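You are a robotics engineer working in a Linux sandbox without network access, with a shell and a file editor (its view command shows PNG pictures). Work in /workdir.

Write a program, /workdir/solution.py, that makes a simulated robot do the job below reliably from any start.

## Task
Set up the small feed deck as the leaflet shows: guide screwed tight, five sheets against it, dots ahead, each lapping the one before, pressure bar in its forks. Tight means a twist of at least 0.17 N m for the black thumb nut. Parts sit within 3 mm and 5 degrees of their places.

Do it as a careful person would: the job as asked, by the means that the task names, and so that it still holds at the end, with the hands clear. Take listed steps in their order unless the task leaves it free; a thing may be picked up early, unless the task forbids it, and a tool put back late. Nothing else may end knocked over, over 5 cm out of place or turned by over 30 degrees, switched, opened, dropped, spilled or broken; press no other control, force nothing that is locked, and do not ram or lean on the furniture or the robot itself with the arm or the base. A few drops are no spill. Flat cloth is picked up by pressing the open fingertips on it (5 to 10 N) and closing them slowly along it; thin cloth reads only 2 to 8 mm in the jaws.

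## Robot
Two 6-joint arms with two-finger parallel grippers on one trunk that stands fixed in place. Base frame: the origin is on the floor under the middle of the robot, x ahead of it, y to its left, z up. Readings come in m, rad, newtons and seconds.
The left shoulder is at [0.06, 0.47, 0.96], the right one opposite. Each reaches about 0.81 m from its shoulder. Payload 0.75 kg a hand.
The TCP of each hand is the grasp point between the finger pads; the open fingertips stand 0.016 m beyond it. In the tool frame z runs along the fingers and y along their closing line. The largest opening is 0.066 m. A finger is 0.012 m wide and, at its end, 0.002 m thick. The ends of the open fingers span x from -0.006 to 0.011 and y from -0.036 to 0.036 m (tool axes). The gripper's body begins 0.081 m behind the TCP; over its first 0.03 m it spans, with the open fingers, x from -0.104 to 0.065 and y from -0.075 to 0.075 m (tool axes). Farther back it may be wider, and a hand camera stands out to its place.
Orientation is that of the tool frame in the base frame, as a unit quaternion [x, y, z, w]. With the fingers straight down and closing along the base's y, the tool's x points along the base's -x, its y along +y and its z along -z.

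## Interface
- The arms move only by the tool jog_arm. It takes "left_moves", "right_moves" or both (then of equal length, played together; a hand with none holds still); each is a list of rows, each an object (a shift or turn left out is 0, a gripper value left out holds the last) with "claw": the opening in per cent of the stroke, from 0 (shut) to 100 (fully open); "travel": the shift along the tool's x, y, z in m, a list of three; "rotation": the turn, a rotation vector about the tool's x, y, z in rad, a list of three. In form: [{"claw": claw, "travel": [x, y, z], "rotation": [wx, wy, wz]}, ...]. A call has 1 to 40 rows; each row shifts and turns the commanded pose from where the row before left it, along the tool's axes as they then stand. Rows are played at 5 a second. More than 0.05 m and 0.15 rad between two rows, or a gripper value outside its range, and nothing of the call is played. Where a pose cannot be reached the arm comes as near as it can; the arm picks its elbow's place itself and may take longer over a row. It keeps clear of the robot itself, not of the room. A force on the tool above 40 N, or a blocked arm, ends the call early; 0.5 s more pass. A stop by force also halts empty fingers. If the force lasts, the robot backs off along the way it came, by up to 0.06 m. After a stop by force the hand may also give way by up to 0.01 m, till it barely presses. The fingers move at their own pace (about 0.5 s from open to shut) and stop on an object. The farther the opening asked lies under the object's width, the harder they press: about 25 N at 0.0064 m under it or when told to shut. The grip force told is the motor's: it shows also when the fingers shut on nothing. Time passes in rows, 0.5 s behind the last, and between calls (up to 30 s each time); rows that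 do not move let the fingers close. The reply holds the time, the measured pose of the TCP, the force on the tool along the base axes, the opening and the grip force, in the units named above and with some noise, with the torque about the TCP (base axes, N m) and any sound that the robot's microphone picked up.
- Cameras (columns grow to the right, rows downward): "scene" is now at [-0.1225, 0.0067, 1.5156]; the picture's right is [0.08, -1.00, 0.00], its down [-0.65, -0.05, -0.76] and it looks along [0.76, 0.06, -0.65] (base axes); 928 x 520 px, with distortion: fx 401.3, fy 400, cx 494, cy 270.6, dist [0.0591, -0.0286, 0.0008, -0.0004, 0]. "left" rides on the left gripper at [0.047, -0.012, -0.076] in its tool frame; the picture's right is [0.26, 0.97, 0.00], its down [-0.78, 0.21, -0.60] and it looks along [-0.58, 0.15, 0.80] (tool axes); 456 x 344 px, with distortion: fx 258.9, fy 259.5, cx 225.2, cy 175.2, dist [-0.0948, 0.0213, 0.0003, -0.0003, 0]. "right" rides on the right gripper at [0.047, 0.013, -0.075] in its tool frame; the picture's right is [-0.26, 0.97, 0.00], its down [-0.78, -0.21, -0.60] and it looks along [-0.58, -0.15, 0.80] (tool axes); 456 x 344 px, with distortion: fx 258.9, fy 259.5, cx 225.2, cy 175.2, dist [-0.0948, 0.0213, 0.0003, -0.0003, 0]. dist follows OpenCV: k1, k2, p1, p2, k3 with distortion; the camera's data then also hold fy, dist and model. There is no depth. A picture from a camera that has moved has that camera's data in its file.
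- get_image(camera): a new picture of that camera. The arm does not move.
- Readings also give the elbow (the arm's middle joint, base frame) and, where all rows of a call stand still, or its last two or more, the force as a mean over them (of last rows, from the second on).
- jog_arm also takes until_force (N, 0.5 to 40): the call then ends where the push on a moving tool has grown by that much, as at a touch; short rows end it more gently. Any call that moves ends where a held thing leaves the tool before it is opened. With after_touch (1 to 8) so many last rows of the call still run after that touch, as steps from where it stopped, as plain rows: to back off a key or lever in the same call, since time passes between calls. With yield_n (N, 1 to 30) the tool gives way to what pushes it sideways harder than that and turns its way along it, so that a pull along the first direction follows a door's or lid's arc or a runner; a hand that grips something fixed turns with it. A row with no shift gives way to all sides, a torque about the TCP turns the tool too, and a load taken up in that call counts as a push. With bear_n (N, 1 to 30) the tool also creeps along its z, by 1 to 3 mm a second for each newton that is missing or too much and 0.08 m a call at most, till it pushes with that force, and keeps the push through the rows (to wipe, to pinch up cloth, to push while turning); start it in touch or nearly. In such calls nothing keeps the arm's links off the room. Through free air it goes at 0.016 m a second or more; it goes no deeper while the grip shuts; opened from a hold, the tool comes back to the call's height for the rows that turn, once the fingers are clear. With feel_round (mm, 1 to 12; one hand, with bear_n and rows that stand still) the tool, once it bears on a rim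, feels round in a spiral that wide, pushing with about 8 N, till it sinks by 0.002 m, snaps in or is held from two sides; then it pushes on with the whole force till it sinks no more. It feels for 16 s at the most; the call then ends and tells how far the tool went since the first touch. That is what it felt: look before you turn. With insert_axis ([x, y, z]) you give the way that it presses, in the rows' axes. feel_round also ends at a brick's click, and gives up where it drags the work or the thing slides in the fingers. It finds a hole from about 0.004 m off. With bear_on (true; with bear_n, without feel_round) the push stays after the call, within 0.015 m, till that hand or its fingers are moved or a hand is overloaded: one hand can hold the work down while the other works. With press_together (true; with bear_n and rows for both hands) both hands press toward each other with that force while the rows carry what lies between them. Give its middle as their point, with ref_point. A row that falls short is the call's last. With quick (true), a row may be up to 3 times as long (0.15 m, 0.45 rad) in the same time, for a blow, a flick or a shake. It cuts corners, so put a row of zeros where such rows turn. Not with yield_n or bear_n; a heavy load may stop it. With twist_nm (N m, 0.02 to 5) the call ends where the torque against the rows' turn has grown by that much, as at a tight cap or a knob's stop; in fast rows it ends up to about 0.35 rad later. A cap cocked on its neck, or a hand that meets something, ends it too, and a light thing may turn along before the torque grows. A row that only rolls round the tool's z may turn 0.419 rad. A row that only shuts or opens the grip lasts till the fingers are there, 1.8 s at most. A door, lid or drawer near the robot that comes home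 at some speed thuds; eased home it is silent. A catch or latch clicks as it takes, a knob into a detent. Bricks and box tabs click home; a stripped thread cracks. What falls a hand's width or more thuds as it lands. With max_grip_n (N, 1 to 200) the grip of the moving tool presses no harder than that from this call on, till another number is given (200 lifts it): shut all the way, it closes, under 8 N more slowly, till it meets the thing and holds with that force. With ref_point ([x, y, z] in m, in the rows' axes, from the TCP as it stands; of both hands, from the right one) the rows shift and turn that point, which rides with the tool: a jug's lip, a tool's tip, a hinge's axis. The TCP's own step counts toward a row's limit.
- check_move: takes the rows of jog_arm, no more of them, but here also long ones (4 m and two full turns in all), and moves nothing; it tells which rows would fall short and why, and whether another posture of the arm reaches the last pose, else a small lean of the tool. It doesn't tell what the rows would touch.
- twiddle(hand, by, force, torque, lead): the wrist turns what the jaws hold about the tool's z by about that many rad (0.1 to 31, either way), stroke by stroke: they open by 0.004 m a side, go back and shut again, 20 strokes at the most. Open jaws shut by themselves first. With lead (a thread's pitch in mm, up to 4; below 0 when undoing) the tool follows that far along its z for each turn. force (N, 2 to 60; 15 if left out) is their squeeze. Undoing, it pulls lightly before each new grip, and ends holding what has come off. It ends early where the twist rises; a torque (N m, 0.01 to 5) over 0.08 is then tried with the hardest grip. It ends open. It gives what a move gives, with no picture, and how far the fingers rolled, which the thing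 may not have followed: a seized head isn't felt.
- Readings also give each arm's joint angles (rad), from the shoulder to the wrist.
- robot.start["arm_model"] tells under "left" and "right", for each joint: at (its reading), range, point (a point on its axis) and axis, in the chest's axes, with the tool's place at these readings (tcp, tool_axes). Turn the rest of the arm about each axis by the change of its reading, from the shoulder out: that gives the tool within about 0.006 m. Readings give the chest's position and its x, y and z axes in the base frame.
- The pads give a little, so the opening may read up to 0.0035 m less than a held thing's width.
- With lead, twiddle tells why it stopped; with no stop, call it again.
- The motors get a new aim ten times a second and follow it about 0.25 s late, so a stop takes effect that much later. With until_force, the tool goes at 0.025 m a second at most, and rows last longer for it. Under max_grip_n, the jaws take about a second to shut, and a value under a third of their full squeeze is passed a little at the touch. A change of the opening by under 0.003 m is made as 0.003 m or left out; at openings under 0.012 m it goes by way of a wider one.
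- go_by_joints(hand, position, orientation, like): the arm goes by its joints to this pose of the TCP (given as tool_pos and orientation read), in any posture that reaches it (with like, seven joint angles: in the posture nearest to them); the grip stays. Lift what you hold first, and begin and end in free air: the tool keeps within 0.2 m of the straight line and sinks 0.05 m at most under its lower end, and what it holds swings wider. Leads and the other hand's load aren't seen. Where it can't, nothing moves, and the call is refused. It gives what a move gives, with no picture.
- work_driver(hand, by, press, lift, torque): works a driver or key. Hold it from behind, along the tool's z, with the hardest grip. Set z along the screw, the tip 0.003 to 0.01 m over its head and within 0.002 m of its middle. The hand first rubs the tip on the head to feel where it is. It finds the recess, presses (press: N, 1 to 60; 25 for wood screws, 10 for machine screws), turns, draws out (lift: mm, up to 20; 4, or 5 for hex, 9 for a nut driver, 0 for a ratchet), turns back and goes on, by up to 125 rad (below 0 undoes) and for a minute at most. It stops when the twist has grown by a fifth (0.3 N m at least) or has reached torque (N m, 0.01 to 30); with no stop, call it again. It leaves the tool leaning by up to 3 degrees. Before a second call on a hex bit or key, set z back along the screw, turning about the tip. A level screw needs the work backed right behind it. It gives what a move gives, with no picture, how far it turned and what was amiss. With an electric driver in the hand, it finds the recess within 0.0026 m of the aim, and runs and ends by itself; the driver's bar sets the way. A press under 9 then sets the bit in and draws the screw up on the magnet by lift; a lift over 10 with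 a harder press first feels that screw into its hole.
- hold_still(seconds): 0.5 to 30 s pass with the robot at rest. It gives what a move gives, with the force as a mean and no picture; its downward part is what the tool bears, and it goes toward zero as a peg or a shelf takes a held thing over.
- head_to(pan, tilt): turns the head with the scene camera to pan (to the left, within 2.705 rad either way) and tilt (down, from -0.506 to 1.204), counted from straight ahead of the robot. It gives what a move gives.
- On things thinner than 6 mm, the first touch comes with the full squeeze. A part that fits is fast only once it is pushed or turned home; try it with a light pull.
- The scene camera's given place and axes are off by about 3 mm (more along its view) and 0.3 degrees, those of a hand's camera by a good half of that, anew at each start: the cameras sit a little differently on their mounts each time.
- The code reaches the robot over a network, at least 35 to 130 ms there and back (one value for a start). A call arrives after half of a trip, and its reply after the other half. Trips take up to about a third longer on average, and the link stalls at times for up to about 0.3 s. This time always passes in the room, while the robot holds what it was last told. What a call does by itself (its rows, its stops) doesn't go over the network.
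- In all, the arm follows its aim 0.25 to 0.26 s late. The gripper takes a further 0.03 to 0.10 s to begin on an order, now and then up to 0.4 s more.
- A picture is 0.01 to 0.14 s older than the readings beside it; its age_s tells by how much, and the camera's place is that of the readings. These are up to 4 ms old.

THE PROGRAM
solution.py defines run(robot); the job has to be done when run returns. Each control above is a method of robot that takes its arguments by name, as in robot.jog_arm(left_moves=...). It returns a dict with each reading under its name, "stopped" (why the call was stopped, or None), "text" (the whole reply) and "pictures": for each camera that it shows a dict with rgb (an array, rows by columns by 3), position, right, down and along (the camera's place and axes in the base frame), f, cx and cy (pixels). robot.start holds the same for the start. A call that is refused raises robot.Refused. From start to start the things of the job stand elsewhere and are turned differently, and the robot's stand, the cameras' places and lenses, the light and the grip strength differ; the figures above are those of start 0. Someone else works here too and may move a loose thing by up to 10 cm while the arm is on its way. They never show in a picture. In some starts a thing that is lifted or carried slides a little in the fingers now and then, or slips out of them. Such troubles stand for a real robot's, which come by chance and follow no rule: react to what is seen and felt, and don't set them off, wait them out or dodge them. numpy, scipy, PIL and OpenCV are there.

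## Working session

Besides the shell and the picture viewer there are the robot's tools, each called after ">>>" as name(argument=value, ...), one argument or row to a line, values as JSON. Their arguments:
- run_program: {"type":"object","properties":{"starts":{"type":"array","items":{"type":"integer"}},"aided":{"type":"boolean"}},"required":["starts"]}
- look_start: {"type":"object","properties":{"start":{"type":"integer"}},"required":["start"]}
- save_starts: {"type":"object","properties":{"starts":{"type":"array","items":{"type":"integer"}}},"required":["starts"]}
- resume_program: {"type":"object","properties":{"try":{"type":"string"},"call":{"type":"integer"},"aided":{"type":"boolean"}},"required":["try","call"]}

Start 0 reads:
time_s: 0.0
left_tool_pos: [0.4189, 0.2328, 1.0028]
left_orientation: [0.002, 1.0, 0.006, -0.009]
left_wrist_force: [-0.1, 0.1, 0.2]
left_wrist_torque: [-0.01, 0.02, 0.04]
left_gripper_width: 0.066
left_gripper_force: 0.1
left_joint angles: [0.583, 0.265, 0.0, 1.41, 0.0, 1.489, 0.579]
left_elbow: [0.174, 0.395, 1.234]
right_tool_pos: [0.2609, -0.1253, 1.0806]
right_orientation: [-0.002, 1.0, -0.01, -0.005]
right_wrist_force: [0.4, -0.1, -0.1]
right_wrist_torque: [-0.02, 0.04, 0.0]
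right_gripper_width: 0.066
right_gripper_force: 0.0
right_joint angles: [1.042, 0.155, 0.0, 1.304, 0.0, 1.705, 1.038]
right_elbow: [0.1129, -0.3791, 1.2472]
chest position: [-0.0001, -0.0, 0.96]
chest axes: [[1.0, -0.0002, 0.0], [0.0002, 1.0, 0.0], [0.0, 0.0, 1.0]]
head pan, tilt: [0.079, 0.705]
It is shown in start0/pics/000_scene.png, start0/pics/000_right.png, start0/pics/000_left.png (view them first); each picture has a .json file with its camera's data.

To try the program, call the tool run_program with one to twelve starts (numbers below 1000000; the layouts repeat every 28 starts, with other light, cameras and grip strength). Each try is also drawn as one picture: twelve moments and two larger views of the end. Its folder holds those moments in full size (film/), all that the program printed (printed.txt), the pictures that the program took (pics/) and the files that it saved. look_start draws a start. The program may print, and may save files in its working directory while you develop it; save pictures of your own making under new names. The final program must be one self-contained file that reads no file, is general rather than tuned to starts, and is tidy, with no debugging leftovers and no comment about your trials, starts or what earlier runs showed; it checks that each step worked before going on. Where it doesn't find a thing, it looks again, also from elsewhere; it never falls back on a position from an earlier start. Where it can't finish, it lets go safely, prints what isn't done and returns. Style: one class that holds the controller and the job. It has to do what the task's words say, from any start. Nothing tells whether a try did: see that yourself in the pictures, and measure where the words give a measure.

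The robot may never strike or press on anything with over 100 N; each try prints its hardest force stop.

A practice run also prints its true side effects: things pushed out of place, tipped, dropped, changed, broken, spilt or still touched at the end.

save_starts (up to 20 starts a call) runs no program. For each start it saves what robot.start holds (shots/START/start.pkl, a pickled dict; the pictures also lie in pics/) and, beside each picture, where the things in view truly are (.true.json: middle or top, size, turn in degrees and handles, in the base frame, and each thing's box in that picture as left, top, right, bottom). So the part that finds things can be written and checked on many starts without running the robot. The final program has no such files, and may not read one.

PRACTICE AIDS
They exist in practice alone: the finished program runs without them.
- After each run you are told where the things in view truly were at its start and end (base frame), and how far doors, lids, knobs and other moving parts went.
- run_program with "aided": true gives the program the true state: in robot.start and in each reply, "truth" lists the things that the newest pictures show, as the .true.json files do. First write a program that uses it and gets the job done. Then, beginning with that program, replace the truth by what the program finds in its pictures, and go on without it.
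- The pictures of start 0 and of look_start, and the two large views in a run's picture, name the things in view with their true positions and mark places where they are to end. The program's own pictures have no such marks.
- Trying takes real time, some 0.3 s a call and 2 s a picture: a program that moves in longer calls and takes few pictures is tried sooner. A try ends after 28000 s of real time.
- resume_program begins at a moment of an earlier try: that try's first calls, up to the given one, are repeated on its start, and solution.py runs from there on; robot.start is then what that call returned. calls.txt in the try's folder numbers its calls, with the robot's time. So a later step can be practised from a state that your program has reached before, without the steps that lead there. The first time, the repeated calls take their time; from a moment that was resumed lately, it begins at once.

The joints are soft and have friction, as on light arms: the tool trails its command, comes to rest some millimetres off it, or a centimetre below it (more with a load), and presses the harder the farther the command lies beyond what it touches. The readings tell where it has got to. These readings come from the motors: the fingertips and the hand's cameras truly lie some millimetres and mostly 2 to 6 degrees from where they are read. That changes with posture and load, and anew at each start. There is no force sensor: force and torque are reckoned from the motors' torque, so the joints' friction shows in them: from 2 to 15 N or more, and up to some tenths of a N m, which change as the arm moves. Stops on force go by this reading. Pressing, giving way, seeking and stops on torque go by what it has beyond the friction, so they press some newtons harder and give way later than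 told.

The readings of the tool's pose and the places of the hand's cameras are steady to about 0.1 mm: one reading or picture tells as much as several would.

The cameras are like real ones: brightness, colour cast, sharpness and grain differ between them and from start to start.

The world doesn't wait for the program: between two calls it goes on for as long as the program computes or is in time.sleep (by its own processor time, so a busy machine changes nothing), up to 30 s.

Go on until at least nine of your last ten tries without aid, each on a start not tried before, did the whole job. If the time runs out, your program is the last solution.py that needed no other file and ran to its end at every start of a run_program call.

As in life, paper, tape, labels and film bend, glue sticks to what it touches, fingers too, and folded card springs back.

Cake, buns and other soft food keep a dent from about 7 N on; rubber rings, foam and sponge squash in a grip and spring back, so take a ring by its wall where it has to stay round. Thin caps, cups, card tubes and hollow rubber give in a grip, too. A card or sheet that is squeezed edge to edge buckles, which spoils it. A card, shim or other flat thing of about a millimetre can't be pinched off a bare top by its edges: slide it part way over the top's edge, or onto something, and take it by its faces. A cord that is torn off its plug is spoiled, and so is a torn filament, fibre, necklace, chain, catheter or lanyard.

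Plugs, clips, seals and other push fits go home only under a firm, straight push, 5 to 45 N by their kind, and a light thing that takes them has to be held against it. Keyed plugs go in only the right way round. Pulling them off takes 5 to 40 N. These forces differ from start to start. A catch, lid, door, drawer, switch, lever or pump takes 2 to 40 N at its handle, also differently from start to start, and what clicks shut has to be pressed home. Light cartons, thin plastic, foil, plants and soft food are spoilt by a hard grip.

```bash
cd /workdir; ls -laR . | head -50; cat start0/pics/*.json; nproc; python3 -V
```

```text
.:
total 16
drwxr-xr-x  4 agent agent 4096 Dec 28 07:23 .
drwxr-xr-x 22 root  root  4096 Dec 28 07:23 ..
drwxr-xr-x  2 agent agent 4096 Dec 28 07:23 pics
drwxr-xr-x  3 agent agent 4096 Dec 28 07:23 start0

./pics:
total 8
drwxr-xr-x 2 agent agent 4096 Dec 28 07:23 .
drwxr-xr-x 4 agent agent 4096 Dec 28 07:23 ..

./start0:
total 12
drwxr-xr-x 3 agent agent 4096 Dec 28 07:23 .
drwxr-xr-x 4 agent agent 4096 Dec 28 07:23 ..
drwxr-xr-x 2 agent agent 4096 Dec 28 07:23 pics

./start0/pics:
total 1120
drwxr-xr-x 2 agent agent   4096 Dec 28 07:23 .
drwxr-xr-x 3 agent agent   4096 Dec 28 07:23 ..
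-rw-r--r-- 1 agent agent    277 Jan  1  1970 000_left.json
-rw-r--r-- 1 agent agent 207758 Jan  1  1970 000_left.png
-rw-r--r-- 1 agent agent    278 Jan  1  1970 000_right.json
-rw-r--r-- 1 agent agent 262022 Jan  1  1970 000_right.png
-rw-r--r-- 1 agent agent    277 Jan  1  1970 000_scene.json
-rw-r--r-- 1 agent agent 651579 Jan  1  1970 000_scene.png
{"position": [0.3727, 0.2197, 1.0795], "right": [-0.2518, 0.9676, 0.0161], "down": [0.7878, 0.1952, 0.5842], "along": [0.5622, 0.1598, -0.8114], "f": 258.9, "cx": 225.2, "cy": 175.2, "fy": 259.5, "dist": [-0.0948, 0.0213, 0.0003, -0.0003, 0], "model": "radial", "age_s": 0.022}{"position": [0.2154, -0.1117, 1.1569], "right": [0.2539, 0.967, -0.0217], "down": [0.7832, -0.1924, 0.5912], "along": [0.5676, -0.167, -0.8062], "f": 258.9, "cx": 225.2, "cy": 175.2, "fy": 259.5, "dist": [-0.0948, 0.0213, 0.0003, -0.0003, 0], "model": "radial", "age_s": 0.046}{"position": [-0.1225, 0.0067, 1.5156], "right": [0.0791, -0.9969, 0.0], "down": [-0.6467, -0.0513, -0.761], "along": [0.7586, 0.0602, -0.6488], "f": 401.3, "cx": 494.0, "cy": 270.6, "fy": 400.0, "dist": [0.0591, -0.0286, 0.0008, -0.0004, 0], "model": "radial", "age_s": 0.045}2
Python 3.13.15
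```

View /workdir/start0/pics/000_scene.png

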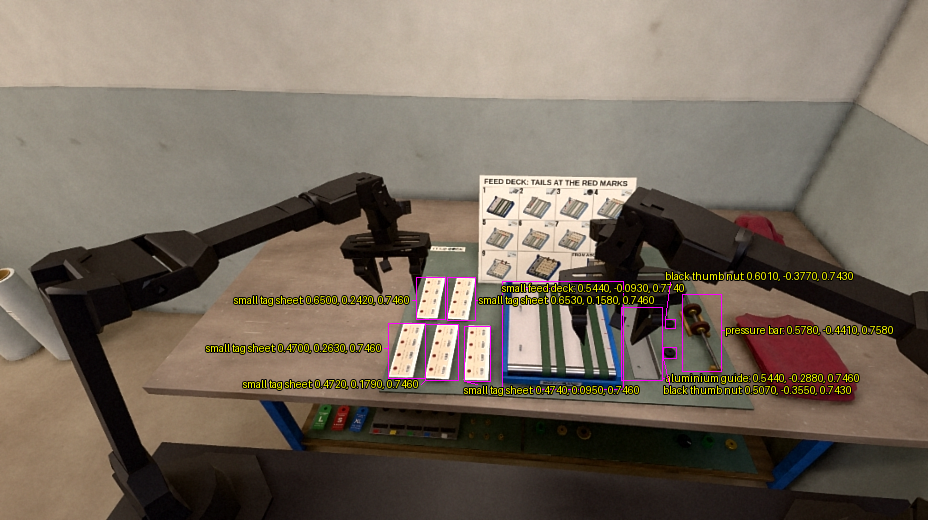

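View /workdir/start0/pics/000_right.png

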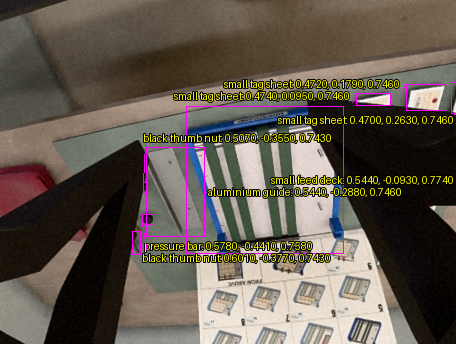

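View /workdir/start0/pics/000_left.png

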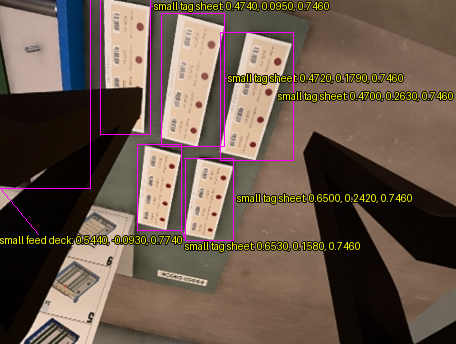

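>>> save_starts(
  starts=[0,1,2,3,4,5,6,7,8,9,10,11,12,13],
)

```text
shots/0: start.pkl, pics/000_scene.true.json, pics/000_right.true.json, pics/000_left.true.json
shots/1: start.pkl, pics/000_scene.true.json, pics/000_right.true.json, pics/000_left.true.json
shots/2: start.pkl, pics/000_scene.true.json, pics/000_right.true.json, pics/000_left.true.json
shots/3: start.pkl, pics/000_scene.true.json, pics/000_right.true.json, pics/000_left.true.json
shots/4: start.pkl, pics/000_scene.true.json, pics/000_right.true.json, pics/000_left.true.json
shots/5: start.pkl, pics/000_scene.true.json, pics/000_right.true.json, pics/000_left.true.json
shots/6: start.pkl, pics/000_scene.true.json, pics/000_right.true.json, pics/000_left.true.json
shots/7: start.pkl, pics/000_scene.true.json, pics/000_right.true.json, pics/000_left.true.json
shots/8: start.pkl, pics/000_scene.true.json, pics/000_right.true.json, pics/000_left.true.json
shots/9: start.pkl, pics/000_scene.true.json, pics/000_right.true.json, pics/000_left.true.json
shots/10: start.pkl, pics/000_scene.true.json, pics/000_right.true.json, pics/000_left.true.json
shots/11: start.pkl, pics/000_scene.true.json, pics/000_right.true.json, pics/000_left.true.json
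shots/12: start.pkl, pics/000_scene.true.json, pics/000_right.true.json, pics/000_left.true.json
shots/13: start.pkl, pics/000_scene.true.json, pics/000_right.true.json, pics/000_left.true.json
```

>>> look_start(
  start=1,
)

```text
time_s: 0.0
left_tool_pos: [0.3777, 0.2799, 0.9959]
left_orientation: [0.002, 1.0, 0.004, -0.009]
left_wrist_force: [-0.7, -0.1, 0.6]
left_wrist_torque: [0.01, 0.0, 0.0]
left_gripper_width: 0.0659
left_gripper_force: 0.1
left_joint angles: [0.538, 0.07, 0.0, 1.702, 0.002, 1.393, 0.534]
left_elbow: [0.1289, 0.4291, 1.2549]
right_tool_pos: [0.3478, -0.0502, 0.9586]
right_orientation: [-0.004, 1.0, -0.01, -0.007]
right_wrist_force: [0.4, 0.6, -0.4]
right_wrist_torque: [0.01, 0.01, 0.03]
right_gripper_width: 0.0659
right_gripper_force: 0.1
right_joint angles: [0.97, 0.581, 0.0, 1.054, 0.002, 1.531, 0.962]
right_elbow: [0.1811, -0.2929, 1.178]
chest position: [0.0, -0.0002, 0.96]
chest axes: [[1.0, 0.0, 0.0], [0.0, 1.0, 0.0], [0.0, 0.0, 1.0]]
head pan, tilt: [0.096, 1.07]
pictures: runs/002_start1/pics/000_scene.png, runs/002_start1/pics/000_right.png, runs/002_start1/pics/000_left.png
```

```bash
cd /workdir; ls -R shots/0 runs; cat shots/0/pics/000_scene.true.json; python3 -c "
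import pickle,pprint
s=pickle.load(open('shots/0/start.pkl','rb'))
for k,v in s.items():
    if k=='pictures':
        for c,p in v.items(): print(c,{a:(b if a!='rgb' else b.shape) for a,b in p.items()})
    else: print(k,':',v)
"
```

```text
runs:
002_start1

runs/002_start1:
pics

runs/002_start1/pics:
000_left.json
000_left.png
000_right.json
000_right.png
000_scene.json
000_scene.png

shots/0:
pics
start.pkl

shots/0/pics:
000_left.json
000_left.png
000_left.true.json
000_right.json
000_right.png
000_right.true.json
000_scene.json
000_scene.png
000_scene.true.json
{"time_s": 0.0, "things": [{"name": "small feed deck", "centre": [0.544, -0.093, 0.774], "size": [0.26, 0.29, 0.076], "yaw": -88.0, "tilt": 0, "foot_top_z": [0.736, 0.812], "box": [502, 281, 623, 389]}, {"name": "aluminium guide", "centre": [0.544, -0.288, 0.746], "size": [0.055, 0.22, 0.021], "yaw": -88.0, "tilt": 0, "foot_top_z": [0.736, 0.757], "box": [621, 307, 662, 380]}, {"name": "small tag sheet", "centre": [0.474, 0.095, 0.746], "size": [0.16, 0.054, 0.003], "yaw": 4.0, "tilt": 0, "foot_top_z": [0.745, 0.748], "box": [464, 326, 490, 381]}, {"name": "small tag sheet", "centre": [0.472, 0.179, 0.746], "size": [0.16, 0.054, 0.003], "yaw": 1.0, "tilt": 0, "foot_top_z": [0.745, 0.748], "box": [425, 324, 458, 380]}, {"name": "small tag sheet", "centre": [0.47, 0.263, 0.746], "size": [0.16, 0.054, 0.003], "yaw": 3.0, "tilt": 0, "foot_top_z": [0.745, 0.748], "box": [388, 323, 425, 378]}, {"name": "small tag sheet", "centre": [0.653, 0.158, 0.746], "size": [0.16, 0.054, 0.003], "yaw": 0.0, "tilt": 0, "foot_top_z": [0.745, 0.748], "box": [447, 277, 475, 320]}, {"name": "small tag sheet", "centre": [0.65, 0.242, 0.746], "size": [0.16, 0.054, 0.003], "yaw": 3.0, "tilt": 0, "foot_top_z": [0.745, 0.748], "box":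 [416, 277, 445, 319]}, {"name": "pressure bar", "centre": [0.578, -0.441, 0.758], "size": [0.244, 0.044, 0.044], "yaw": 2.0, "tilt": 3, "foot_top_z": [0.735, 0.781], "box": [682, 294, 721, 371]}, {"name": "black thumb nut", "centre": [0.507, -0.355, 0.743], "size": [0.025, 0.025, 0.014], "yaw": -110.0, "tilt": 0, "foot_top_z": [0.736, 0.75], "box": [663, 347, 676, 358]}, {"name": "black thumb nut", "centre": [0.601, -0.377, 0.743], "size": [0.025, 0.025, 0.014], "yaw": 112.0, "tilt": 0, "foot_top_z": [0.736, 0.75], "box": [665, 319, 675, 328]}]}stopped : None
text : time_s: 0.0
left_tool_pos: [0.4189, 0.2328, 1.0028]
left_orientation: [0.002, 1.0, 0.006, -0.009]
left_wrist_force: [-0.1, 0.1, 0.2]
left_wrist_torque: [-0.01, 0.02, 0.04]
left_gripper_width: 0.066
left_gripper_force: 0.1
left_joint angles: [0.583, 0.265, 0.0, 1.41, 0.0, 1.489, 0.579]
left_elbow: [0.174, 0.395, 1.234]
right_tool_pos: [0.2609, -0.1253, 1.0806]
right_orientation: [-0.002, 1.0, -0.01, -0.005]
right_wrist_force: [0.4, -0.1, -0.1]
right_wrist_torque: [-0.02, 0.04, 0.0]
right_gripper_width: 0.066
right_gripper_force: 0.0
right_joint angles: [1.042, 0.155, 0.0, 1.304, 0.0, 1.705, 1.038]
right_elbow: [0.1129, -0.3791, 1.2472]
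chest position: [-0.0001, -0.0, 0.96]
chest axes: [[1.0, -0.0002, 0.0], [0.0002, 1.0, 0.0], [0.0, 0.0, 1.0]]
head pan, tilt: [0.079, 0.705]
time_s : 0.0
left_tool_pos : [0.4189, 0.2328, 1.0028]
left_orientation : [0.002, 1.0, 0.006, -0.009]
left_wrist_force : [-0.1, 0.1, 0.2]
left_wrist_torque : [-0.01, 0.02, 0.04]
left_gripper_width : 0.066
left_gripper_force : 0.1
left_joint angles : [0.583, 0.265, 0.0, 1.41, 0.0, 1.489, 0.579]
left_elbow : [0.174, 0.395, 1.234]
right_tool_pos : [0.2609, -0.1253, 1.0806]
right_orientation : [-0.002, 1.0, -0.01, -0.005]
right_wrist_force : [0.4, -0.1, -0.1]
right_wrist_torque : [-0.02, 0.04, 0.0]
right_gripper_width : 0.066
right_gripper_force : 0.0
right_joint angles : [1.042, 0.155, 0.0, 1.304, 0.0, 1.705, 1.038]
right_elbow : [0.1129, -0.3791, 1.2472]
chest position : [-0.0001, -0.0, 0.96]
chest axes : [[1.0, -0.0002, 0.0], [0.0002, 1.0, 0.0], [0.0, 0.0, 1.0]]
head pan, tilt : [0.079, 0.705]
scene {'position': array([-0.1225,  0.0067,  1.5156]), 'right': array([ 0.0791, -0.9969,  0.    ]), 'down': array([-0.6467, -0.0513, -0.761 ]), 'along': array([ 0.7586,  0.0602, -0.6488]), 'f': 401.3, 'cx': 494.0, 'cy': 270.6, 'fy': 400.0, 'dist': array([ 0.0591, -0.0286,  0.0008, -0.0004,  0.    ]), 'model': 'radial', 'age_s': 0.045, 'rgb': (520, 928, 3)}
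right {'position': array([ 0.2154, -0.1117,  1.1569]), 'right': array([ 0.2539,  0.967 , -0.0217]), 'down': array([ 0.7832, -0.1924,  0.5912]), 'along': array([ 0.5676, -0.167 , -0.8062]), 'f': 258.9, 'cx': 225.2, 'cy': 175.2, 'fy': 259.5, 'dist': array([-0.0948,  0.0213,  0.0003, -0.0003,  0.    ]), 'model': 'radial', 'age_s': 0.046, 'rgb': (344, 456, 3)}
left {'position': array([0.3727, 0.2197, 1.0795]), 'right': array([-0.2518,  0.9676,  0.0161]), 'down': array([0.7878, 0.1952, 0.5842]), 'along': array([ 0.5622,  0.1598, -0.8114]), 'f': 258.9, 'cx': 225.2, 'cy': 175.2, 'fy': 259.5, 'dist': array([-0.0948,  0.0213,  0.0003, -0.0003,  0.    ]), 'model': 'radial', 'age_s': 0.022, 'rgb': (344, 456, 3)}
arm_model : {'left': {'at': [0.58346, 0.26529, 0.0, 1.41075, 0.00052, 1.48789, 0.57962], 'range': [[-3.05433, 3.05433], [-1.81514, 1.22173], [0.0, 0.0], [0.03491, 3.10669], [-3.05433, 3.05433], [-1.8326, 2.19911], [-3.05433, 3.05433]], 'point': [[0.06, 0.47, -0.048], [0.06, 0.47, 0.0], [0.06, 0.47, 0.0], [0.1736, 0.395, 0.2739], [0.3396, 0.2854, 0.2529], [0.4226, 0.2306, 0.2423], [0.4206, 0.2319, 0.1376]], 'axis': [[0.0, 0.0, -1.0], [0.5509, 0.8346, 0.0], [0.0, 0.0, 0.0], [0.5509, 0.8346, 0.0], [-0.8299, 0.5479, 0.1052], [0.5509, 0.8346, -0.0005], [0.0191, -0.012, 0.9997]], 'slides': [False, False, False, False, False, False, False], 'tcp': [0.4189, 0.233, 0.0426], 'tool_axes': [[-0.9998, 0.0029, 0.0183], [0.0032, 0.9999, 0.0119], [-0.0183, 0.012, -0.9998]]}, 'right': {'at': [1.04231, 0.15603, 0.0, 1.30359, 0.00087, 1.70431, 1.0383], 'range': [[-3.05433, 3.05433], [-1.81514, 1.22173], [0.0, 0.0], [0.03491, 3.10669], [-3.05433, 3.05433], [-1.8326, 2.19911], [-3.05433, 3.05433]], 'point': [[0.06, -0.47, -0.0481], [0.06, -0.47, 0.0], [0.06, -0.47, 0.0], [0.1132, -0.3789, 0.2871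], [0.2134, -0.2073, 0.3093], [0.2635, -0.1215, 0.3204], [0.2622, -0.1235, 0.2157]], 'axis': [[0.0, 0.0, 1.0], [-0.8636, 0.5042, 0.0], [0.0, 0.0, 0.0], [-0.8636, 0.5042, 0.0], [0.5011, 0.8582, 0.1109], [-0.8636, 0.5041, 0.0008], [-0.012, -0.019, -0.9997]], 'slides': [False, False, False, False, False, False, False], 'tcp': [0.2612, -0.1253, 0.1207], 'tool_axes': [[-0.9999, -0.0032, 0.0113], [-0.0034, 0.9998, -0.0189], [-0.0112, -0.0189, -0.9998]]}}
```

View /workdir/runs/002_start1/pics/000_scene.png

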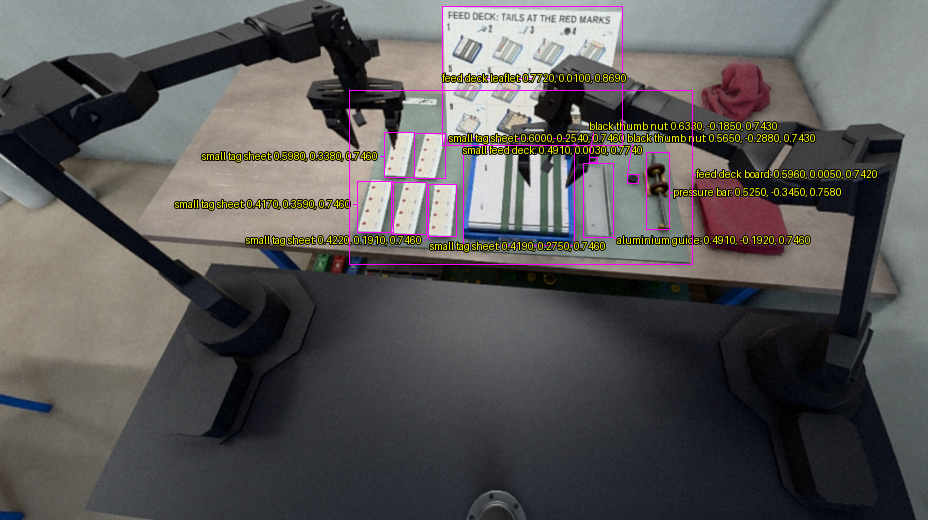

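```bash
cd /workdir; mkdir -p v; python3 -c "
import json,pickle
for i in range(14):
    s=pickle.load(open(f'shots/{i}/start.pkl','rb'))
    print('---',i,s['left_tool_pos'],s['right_tool_pos'],s['head pan, tilt'], s['pictures']['scene']['position'],s['pictures']['scene']['f'],s['pictures']['left']['f'],s['pictures']['scene']['rgb'].shape,s['pictures']['left']['rgb'].shape)
    seen=set()
    for c in ['scene','left','right']:
        for t in json.load(open(f'shots/{i}/pics/000_{c}.true.json'))['things']:
            k=(t['name'],tuple(t['centre']))
            if k in seen: continue
            seen.add(k)
            print('  ',t['name'],t['centre'],t['size'],t['yaw'],t['tilt'],t['foot_top_z'],{a:b for a,b in t.items() if a not in ('name','centre','size','yaw','tilt','foot_top_z','box')} or '')
" | head -130
python3 -c "
import cv2,numpy as np
ims=[cv2.resize(cv2.imread(f'shots/{i}/pics/000_scene.png'),None,fx=0.66,fy=0.66,interpolation=cv2.INTER_AREA) for i in range(12)]
cv2.imwrite('v/m.png',np.vstack([np.hstack(ims[i*3:i*3+3]) for i in range(4)]))
"
```

```text
--- 0 [0.4189, 0.2328, 1.0028] [0.2609, -0.1253, 1.0806] [0.079, 0.705] [-0.1225  0.0067  1.5156] 401.3 258.9 (520, 928, 3) (344, 456, 3)
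   small feed deck [0.544, -0.093, 0.774] [0.26, 0.29, 0.076] -88.0 0 [0.736, 0.812] 
   aluminium guide [0.544, -0.288, 0.746] [0.055, 0.22, 0.021] -88.0 0 [0.736, 0.757] 
   small tag sheet [0.474, 0.095, 0.746] [0.16, 0.054, 0.003] 4.0 0 [0.745, 0.748] 
   small tag sheet [0.472, 0.179, 0.746] [0.16, 0.054, 0.003] 1.0 0 [0.745, 0.748] 
   small tag sheet [0.47, 0.263, 0.746] [0.16, 0.054, 0.003] 3.0 0 [0.745, 0.748] 
   small tag sheet [0.653, 0.158, 0.746] [0.16, 0.054, 0.003] 0.0 0 [0.745, 0.748] 
   small tag sheet [0.65, 0.242, 0.746] [0.16, 0.054, 0.003] 3.0 0 [0.745, 0.748] 
   pressure bar [0.578, -0.441, 0.758] [0.244, 0.044, 0.044] 2.0 3 [0.735, 0.781] 
   black thumb nut [0.507, -0.355, 0.743] [0.025, 0.025, 0.014] -110.0 0 [0.736, 0.75] 
   black thumb nut [0.601, -0.377, 0.743] [0.025, 0.025, 0.014] 112.0 0 [0.736, 0.75] 
--- 1 [0.3777, 0.2799, 0.9959] [0.3478, -0.0502, 0.9586] [0.096, 1.07] [-0.1421  0.0063  1.4881] 368.7 258.9 (520, 928, 3) (344, 456, 3)
   small feed deck [0.491, 0.003, 0.774] [0.26, 0.29, 0.076] -89.0 0 [0.736, 0.812] 
   aluminium guide [0.491, -0.192, 0.746] [0.055, 0.22, 0.021] -89.0 0 [0.736, 0.757] 
   small tag sheet [0.422, 0.191, 0.746] [0.16, 0.054, 0.003] 3.0 0 [0.745, 0.748] 
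   small tag sheet [0.419, 0.275, 0.746] [0.16, 0.054, 0.003] 0.0 0 [0.745, 0.748] 
   small tag sheet [0.417, 0.359, 0.746] [0.16, 0.054, 0.003] 2.0 0 [0.745, 0.748] 
   small tag sheet [0.6, 0.254, 0.746] [0.16, 0.054, 0.003] -1.0 0 [0.745, 0.748] 
   small tag sheet [0.598, 0.338, 0.746] [0.16, 0.054, 0.003] 2.0 0 [0.745, 0.748] 
   pressure bar [0.525, -0.345, 0.758] [0.244, 0.044, 0.044] 1.0 3 [0.735, 0.781] 
   black thumb nut [0.565, -0.288, 0.743] [0.025, 0.025, 0.014] 30.0 0 [0.736, 0.75] 
   black thumb nut [0.633, -0.185, 0.743] [0.025, 0.025, 0.014] -28.0 0 [0.736, 0.75] 
   feed deck board [0.596, 0.005, 0.742] [0.8, 0.56, 0.024] -89.0 0 [0.73, 0.754] 
   feed deck leaflet [0.772, 0.01, 0.869] [0.42, 0.193, 0.265] -89.0 0 [0.736, 1.001] 
--- 2 [0.3634, 0.2065, 1.0034] [0.3451, -0.0701, 0.992] [-0.052, 0.93] [-0.1332 -0.0038  1.4978] 393.8 258.9 (520, 928, 3) (344, 456, 3)
   small feed deck [0.434, -0.05, 0.774] [0.26, 0.29, 0.076] -90.0 0 [0.736, 0.812] 
   aluminium guide [0.429, -0.245, 0.746] [0.055, 0.22, 0.021] -90.0 0 [0.736, 0.757] 
   small tag sheet [0.368, 0.14, 0.746] [0.16, 0.054, 0.003] 2.0 0 [0.745, 0.748] 
   small tag sheet [0.368, 0.224, 0.746] [0.16, 0.054, 0.003] -1.0 0 [0.745, 0.748] 
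   small tag sheet [0.368, 0.308, 0.746] [0.16, 0.054, 0.003] 1.0 0 [0.745, 0.748] 
   small tag sheet [0.548, 0.198, 0.746] [0.16, 0.054, 0.003] -2.0 0 [0.745, 0.748] 
   small tag sheet [0.548, 0.282, 0.746] [0.16, 0.054, 0.003] 1.0 0 [0.745, 0.748] 
   pressure bar [0.46, -0.399, 0.758] [0.244, 0.044, 0.044] 0.0 3 [0.735, 0.781] 
   black thumb nut [0.419, -0.341, 0.743] [0.025, 0.025, 0.014] -122.0 0 [0.736, 0.75] 
   black thumb nut [0.588, -0.275, 0.743] [0.025, 0.025, 0.014] 169.0 0 [0.736, 0.75] 
   feed deck board [0.539, -0.05, 0.742] [0.8, 0.56, 0.024] -90.0 0 [0.73, 0.754] 
   feed deck leaflet [0.714, -0.049, 0.869] [0.42, 0.193, 0.265] -90.0 0 [0.736, 1.001] 
--- 3 [0.27, 0.1046, 1.0661] [0.3208, -0.148, 1.0628] [-0.449, 0.962] [-0.142  -0.0312  1.4955] 435.3 258.9 (520, 928, 3) (344, 456, 3)
   small feed deck [0.527, -0.15, 0.774] [0.26, 0.29, 0.076] -90.0 0 [0.736, 0.812] 
   aluminium guide [0.522, -0.345, 0.746] [0.055, 0.22, 0.021] -90.0 0 [0.736, 0.757] 
   small tag sheet [0.462, 0.04, 0.746] [0.16, 0.054, 0.003] 2.0 0 [0.745, 0.748] 
   small tag sheet [0.462, 0.124, 0.746] [0.16, 0.054, 0.003] -1.0 0 [0.745, 0.748] 
   small tag sheet [0.462, 0.208, 0.746] [0.16, 0.054, 0.003] 1.0 0 [0.745, 0.748] 
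   small tag sheet [0.642, 0.098, 0.746] [0.16, 0.054, 0.003] -2.0 0 [0.745, 0.748] 
   small tag sheet [0.642, 0.182, 0.746] [0.16, 0.054, 0.003] 1.0 0 [0.745, 0.748] 
   pressure bar [0.552, -0.499, 0.758] [0.244, 0.044, 0.044] 0.0 3 [0.735, 0.781] 
   black thumb nut [0.604, -0.41, 0.743] [0.025, 0.025, 0.014] 167.0 0 [0.736, 0.75] 
   black thumb nut [0.645, -0.42, 0.743] [0.025, 0.025, 0.014] 179.0 0 [0.736, 0.75] 
   feed deck board [0.632, -0.15, 0.742] [0.8, 0.56, 0.024] -90.0 0 [0.73, 0.754] 
--- 4 [0.3232, 0.1433, 1.0046] [0.3556, -0.2188, 1.0503] [-0.162, 0.803] [-0.1275 -0.013   1.5077] 368.3 258.9 (520, 928, 3) (344, 456, 3)
   small feed deck [0.451, -0.153, 0.774] [0.26, 0.29, 0.076] -90.0 0 [0.736, 0.812] 
   aluminium guide [0.446, -0.348, 0.746] [0.055, 0.22, 0.021] -90.0 0 [0.736, 0.757] 
   small tag sheet [0.386, 0.037, 0.746] [0.16, 0.054, 0.003] 2.0 0 [0.745, 0.748] 
   small tag sheet [0.386, 0.121, 0.746] [0.16, 0.054, 0.003] -1.0 0 [0.745, 0.748] 
   small tag sheet [0.386, 0.205, 0.746] [0.16, 0.054, 0.003] 1.0 0 [0.745, 0.748] 
   small tag sheet [0.566, 0.095, 0.746] [0.16, 0.054, 0.003] -2.0 0 [0.745, 0.748] 
   small tag sheet [0.566, 0.179, 0.746] [0.16, 0.054, 0.003] 1.0 0 [0.745, 0.748] 
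   pressure bar [0.476, -0.501, 0.758] [0.244, 0.044, 0.044] 0.0 3 [0.735, 0.781] 
   black thumb nut [0.292, -0.312, 0.743] [0.025, 0.025, 0.014] 115.0 0 [0.736, 0.75] 
   black thumb nut [0.317, -0.462, 0.743] [0.025, 0.025, 0.014] 52.0 0 [0.736, 0.75] 
   feed deck board [0.556, -0.153, 0.742] [0.8, 0.56, 0.024] -90.0 0 [0.73, 0.754] 
   feed deck leaflet [0.732, -0.153, 0.869] [0.42, 0.193, 0.265] -90.0 0 [0.736, 1.001] 
--- 5 [0.4098, 0.2554, 0.9966] [0.2814, -0.0637, 1.0572] [-0.216, 0.799] [-0.1282 -0.0173  1.5079] 393.3 258.9 (520, 928, 3) (344, 456, 3)
   small feed deck [0.477, -0.043, 0.774] [0.26, 0.29, 0.076] -90.0 0 [0.736, 0.812] 
   aluminium guide [0.473, -0.238, 0.746] [0.055, 0.22, 0.021] -90.0 0 [0.736, 0.757] 
   small tag sheet [0.411, 0.147, 0.746] [0.16, 0.054, 0.003] 2.0 0 [0.745, 0.748] 
   small tag sheet [0.411, 0.231, 0.746] [0.16, 0.054, 0.003] -1.0 0 [0.745, 0.748] 
   small tag sheet [0.41, 0.315, 0.746] [0.16, 0.054, 0.003] 1.0 0 [0.745, 0.748] 
   small tag sheet [0.591, 0.205, 0.746] [0.16, 0.054, 0.003] -2.0 0 [0.745, 0.748] 
   small tag sheet [0.59, 0.289, 0.746] [0.16, 0.054, 0.003] 1.0 0 [0.745, 0.748] 
   pressure bar [0.504, -0.392, 0.758] [0.244, 0.044, 0.044] 0.0 3 [0.735, 0.781] 
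   black thumb nut [0.559, -0.307, 0.743] [0.025, 0.025, 0.014] -106.0 0 [0.736, 0.75] 
   black thumb nut [0.342, -0.327, 0.743] [0.025, 0.025, 0.014] -124.0 0 [0.736, 0.75] 
   feed deck board [0.582, -0.043, 0.742] [0.8, 0.56, 0.024] -90.0 0 [0.73, 0.754] 
--- 6 [0.3433, 0.0822, 1.0233] [0.3622, -0.2077, 0.9907] [-0.229, 0.791] [-0.128  -0.0183  1.5086] 385.5 258.9 (520, 928, 3) (344, 456, 3)
   small feed deck [0.394, -0.141, 0.774] [0.26, 0.29, 0.076] -90.0 0 [0.736, 0.812] 
   aluminium guide [0.389, -0.336, 0.746] [0.055, 0.22, 0.021] -90.0 0 [0.736, 0.757] 
   small tag sheet [0.328, 0.048, 0.746] [0.16, 0.054, 0.003] 2.0 0 [0.745, 0.748] 
   small tag sheet [0.328, 0.132, 0.746] [0.16, 0.054, 0.003] -1.0 0 [0.745, 0.748] 
   small tag sheet [0.328, 0.216, 0.746] [0.16, 0.054, 0.003] 1.0 0 [0.745, 0.748] 
   small tag sheet [0.508, 0.107, 0.746] [0.16, 0.054, 0.003] -2.0 0 [0.745, 0.748] 
   small tag sheet [0.508, 0.191, 0.746] [0.16, 0.054, 0.003] 1.0 0 [0.745, 0.748] 
   pressure bar [0.42, -0.49, 0.758] [0.244, 0.044, 0.044] 0.0 3 [0.735, 0.781] 
   black thumb nut [0.252, -0.331, 0.743] [0.025, 0.025, 0.014] 13.0 0 [0.736, 0.75] 
   black thumb nut [0.495, -0.43, 0.743] [0.025, 0.025, 0.014] -151.0 0 [0.736, 0.75] 
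   feed deck board [0.499, -0.141, 0.742] [0.8, 0.56, 0.024] -90.0 0 [0.73, 0.754] 
   feed deck leaflet [0.674, -0.141, 0.869] [0.42, 0.193, 0.265] -90.0 0 [0.736, 1.001] 
--- 7 [0.2656, 0.1167, 1.0846] [0.2747, -0.0889, 1.0684] [-0.021, 1.065] [-1.4160e-01 -1.2000e-03  1.4884e+00] 400.3 258.9 (520, 928, 3) (344, 456, 3)
   small feed deck [0.45, -0.098, 0.774] [0.26, 0.29, 0.076] -90.0 0 [0.736, 0.812] 
   aluminium guide [0.445, -0.293, 0.746] [0.055, 0.22, 0.021] -90.0 0 [0.736, 0.757] 
   small tag sheet [0.385, 0.091, 0.746] [0.16, 0.054, 0.003] 2.0 0 [0.745, 0.748] 
   small tag sheet [0.385, 0.175, 0.746] [0.16, 0.054, 0.003] -1.0 0 [0.745, 0.748] 
   small tag sheet [0.385, 0.259, 0.746] [0.16, 0.054, 0.003] 1.0 0 [0.745, 0.748] 
   small tag sheet [0.565, 0.15, 0.746] [0.16, 0.054, 0.003] -2.0 0 [0.745, 0.748] 
   small tag sheet [0.565, 0.234, 0.746] [0.16, 0.054, 0.003] 1.0 0 [0.745, 0.748] 
   pressure bar [0.476, -0.447, 0.758] [0.244, 0.044, 0.044] 0.0 3 [0.735, 0.781] 
   black thumb nut [0.36, -0.39, 0.743] [0.025, 0.025, 0.014] 77.0 0 [0.736, 0.75] 
   black thumb nut [0.601, -0.354, 0.743] [0.025, 0.025, 0.014] 98.0 0 [0.736, 0.75] 
   feed deck board [0.555, -0.098, 0.742] [0.8, 0.56, 0.024] -90.0 0 [0.73, 0.754] 
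--- 8 [0.3619, 0.4158, 1.0271] [0.3509, 0.012, 0.9578] [-0.038, 0.993] [-0.137  -0.0027  1.4933] 379.1 258.9 (520, 928, 3) (344, 456, 3)
   small feed deck [0.402, 0.057, 0.774] [0.26, 0.29, 0.076] -89.0 0 [0.736, 0.812] 
   aluminium guide [0.401, -0.138, 0.746] [0.055, 0.22, 0.021] -89.0 0 [0.736, 0.757] 
   small tag sheet [0.334, 0.246, 0.746] [0.16, 0.054, 0.003] 3.0 0 [0.745, 0.748] 
   small tag sheet [0.332, 0.33, 0.746] [0.16, 0.054, 0.003] 0.0 0 [0.745, 0.748] 
   small tag sheet [0.33, 0.413, 0.746] [0.16, 0.054, 0.003] 2.0 0 [0.745, 0.748] 
   small tag sheet [0.512, 0.307, 0.746] [0.16, 0.054, 0.003] -1.0 0 [0.745, 0.748] 
   small tag sheet [0.511, 0.391, 0.746] [0.16, 0.054, 0.003] 2.0 0 [0.745, 0.748] 
   pressure bar [0.434, -0.291, 0.758] [0.244, 0.044, 0.044] 1.0 3 [0.735, 0.781] 
   black thumb nut [0.285, -0.264, 0.743] [0.025, 0.025, 0.014] -90.0 0 [0.736, 0.75] 
   black thumb nut [0.495, -0.201, 0.743] [0.025, 0.025, 0.014] -26.0 0 [0.736, 0.75] 
   feed deck board [0.507, 0.059, 0.742] [0.8, 0.56, 0.024] -89.0 0 [0.73, 0.754] 
   feed deck leaflet [0.683, 0.062, 0.869] [0.42, 0.193, 0.265] -89.0 0 [0.736, 1.001] 
--- 9 [0.373, 0.1872, 0.984] [0.2622, -0.1226, 1.0849] [0.152, 0.993] [-0.1377  0.0105  1.4932] 384.0 258.9 (520, 928, 3) (344, 456, 3)
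   small feed deck [0.385, -0.095, 0.774] [0.26, 0.29, 0.076] -89.0 0 [0.736, 0.812] 
   aluminium guide [0.385, -0.29, 0.746] [0.055, 0.22, 0.021] -89.0 0 [0.736, 0.757] 
   small tag sheet [0.315, 0.093, 0.746] [0.16, 0.054, 0.003] 3.0 0 [0.745, 0.748] 
   small tag sheet [0.313, 0.177, 0.746] [0.16, 0.054, 0.003] 0.0 0 [0.745, 0.748] 
   small tag sheet [0.31, 0.261, 0.746] [0.16, 0.054, 0.003] 2.0 0 [0.745, 0.748] 
   small tag sheet [0.493, 0.156, 0.746] [0.16, 0.054, 0.003] -1.0 0 [0.745, 0.748] 
   small tag sheet [0.491, 0.24, 0.746] [0.16, 0.054, 0.003] 2.0 0 [0.745, 0.748] 
   pressure bar [0.419, -0.443, 0.758] [0.244, 0.044, 0.044] 1.0 3 [0.735, 0.781] 
   black thumb nut [0.409, -0.384, 0.743] [0.025, 0.025, 0.014] 37.0 0 [0.736, 0.75] 
   black thumb nut [0.247, -0.294, 0.743] [0.025, 0.025, 0.014] 6.0 0 [0.736, 0.75] 
   feed deck board [0.49, -0.092, 0.742] [0.8, 0.56, 0.024] -89.0 0 [0.73, 0.754] 
   feed deck leaflet [0.665, -0.088, 0.869] [0.42, 0.193, 0.265] -89.0 0 [0.736, 1.001] 
--- 10 [0.3616, 0.2089, 0.9969] [0.2766, -0.0812, 1.0706] [-0.192, 0.909] [-0.1334 -0.0143  1.4993] 448.1 258.9 (520, 928, 3) (344, 456, 3)
   small feed deck [0.377, -0.1, 0.774] [0.26, 0.29, 0.076] -90.0 0 [0.736, 0.812] 
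   aluminium guide [0.372, -0.295, 0.746] [0.055, 0.22, 0.021] -90.0 0 [0.736, 0.757] 
   small tag sheet [0.312, 0.09, 0.746] [0.16, 0.054, 0.003] 2.0 0 [0.745, 0.748] 
   small tag sheet [0.312, 0.174, 0.746] [0.16, 0.054, 0.003] -1.0 0 [0.745, 0.748] 
```

View /workdir/v/m.png

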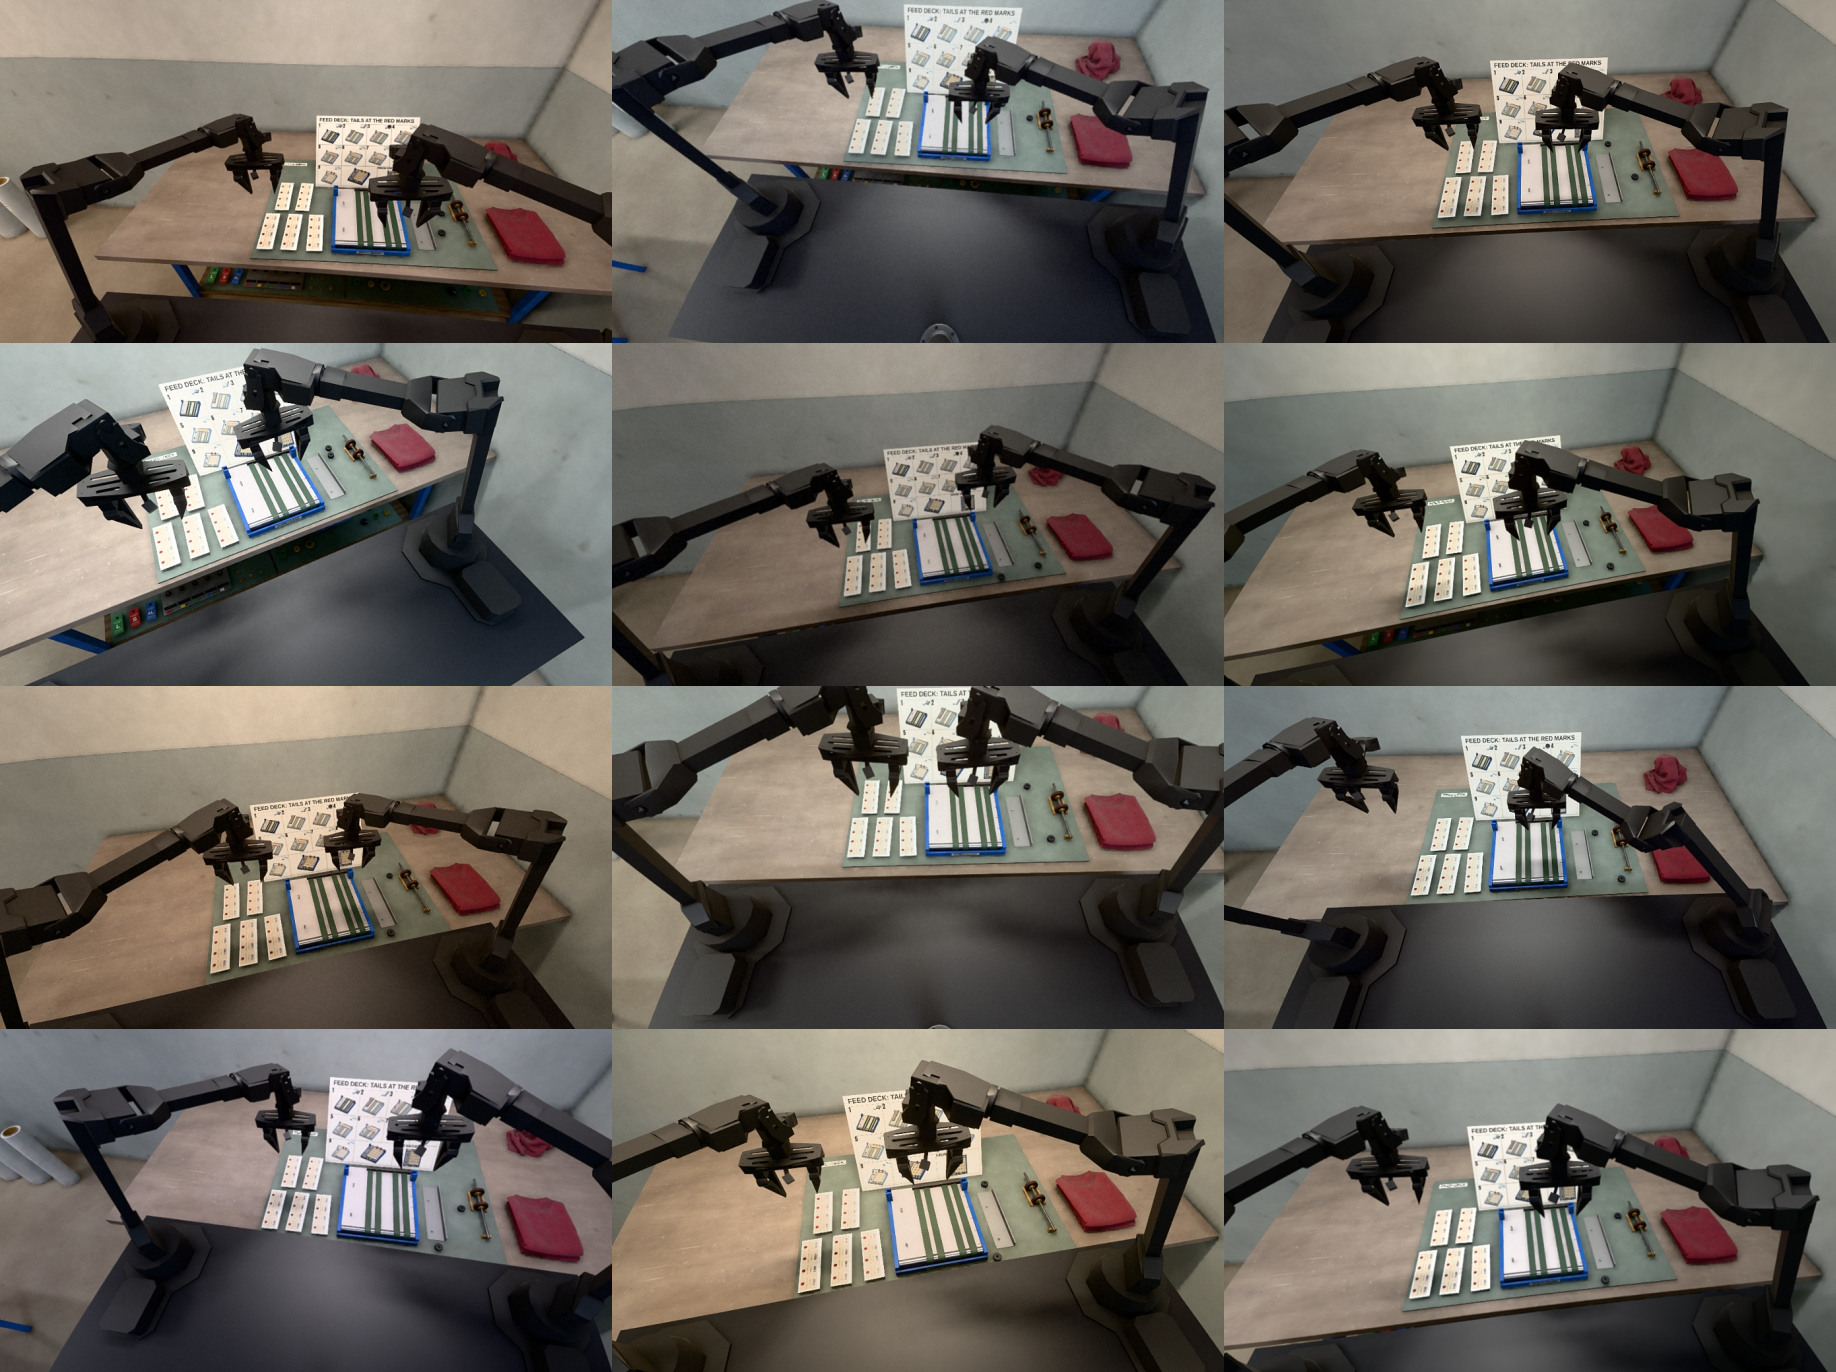

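```bash
cd /workdir; cat > solution.py <<'EOF'
import numpy as np, time
from scipy.spatial.transform import Rotation as R
import cv2
def pose(r,h): return np.array(r[h+'_tool_pos']), R.from_quat(r[h+'_orientation']).as_matrix()
DOWN=np.diag([-1.,1,-1])
class C:
    def __init__(s,robot):
        s.robot=robot; s.r=robot.start
        s.cmd={h:pose(s.r,h) for h in('left','right')}
    def rows(s,h,p,Rm,step=0.04,n=None):
        p0,R0=s.cmd[h]
        w=R.from_matrix(R0.T@Rm).as_rotvec()
        n=n or int(max(1,np.ceil(np.linalg.norm(p-p0)/step),np.ceil(np.linalg.norm(w)/0.13)))
        out=[];Rc=R0
        for i in range(n):
            out.append({'travel':(Rc.T@(p-p0)/n).tolist(),'rotation':(w/n).tolist()})
            Rc=Rc@R.from_rotvec(w/n).as_matrix()
        s.cmd[h]=(np.array(p,float),Rm)
        return out
    def go(s,h,p,Rm):
        rows=s.rows(h,np.array(p,float),Rm)
        s.r=s.robot.jog_arm(**{h+'_moves':rows})
        q,Q=pose(s.r,h)
        print(h,'t',s.r['time_s'],'cmd',np.round(p,4),'err',np.round((q-p)*1000,1),'rot',np.round(np.degrees(R.from_matrix(Q@Rm.T).as_rotvec()),2),s.r[h+'_wrist_force'],s.r['stopped'],list(s.r['pictures']))
    def cam_at(s,h,target,dist,pitch,yaw=0):
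        # camera looks at target along direction with given downward pitch
        sg=1 if h=='left' else -1
        cp=np.array([0.047,-0.012*sg,-0.076]); al=np.array([-0.58,0.15*sg,0.80]); al/=np.linalg.norm(al)
        Rm=R.from_euler('z',yaw).as_matrix()@R.from_euler('y',pitch-np.radians(54)).as_matrix()@DOWN
        c=np.array(target)-dist*(Rm@al)
        s.go(h,c-Rm@cp,Rm)
def run(robot):
    c=C(robot)
    T={t['name']:t for t in robot.start['truth']} if isinstance(robot.start['truth'],list) else robot.start['truth']
    print(robot.start['truth'])
    d=np.array(T['small feed deck']['centre'])
    c.go('left',[0.3,0.45,1.0],DOWN)
    print(c.r['text'])
    c.go('right',[0.3,-0.45,1.0],DOWN)
    r=robot.head_to(pan=0,tilt=0.75); print(r['text'])
    r=robot.get_image(camera='scene'); print(r['text'])
    L=d+[0.28,0.0,0.095]
    c.go('right',[d[0],d[1]-0.1,1.0],DOWN)
    for dz in (0.07,0.0,-0.065):
        for dy in (-0.15,-0.05,0.05,0.15):
            c.cam_at('right',L+[dz*0.728,dy,dz],0.17,np.radians(36),np.radians(11))
            if 'right' not in c.r['pictures']: robot.get_image(camera='right')
    c.go('right',[d[0],d[1]-0.1,1.0],DOWN)
EOF
```

```text
(no output)
```

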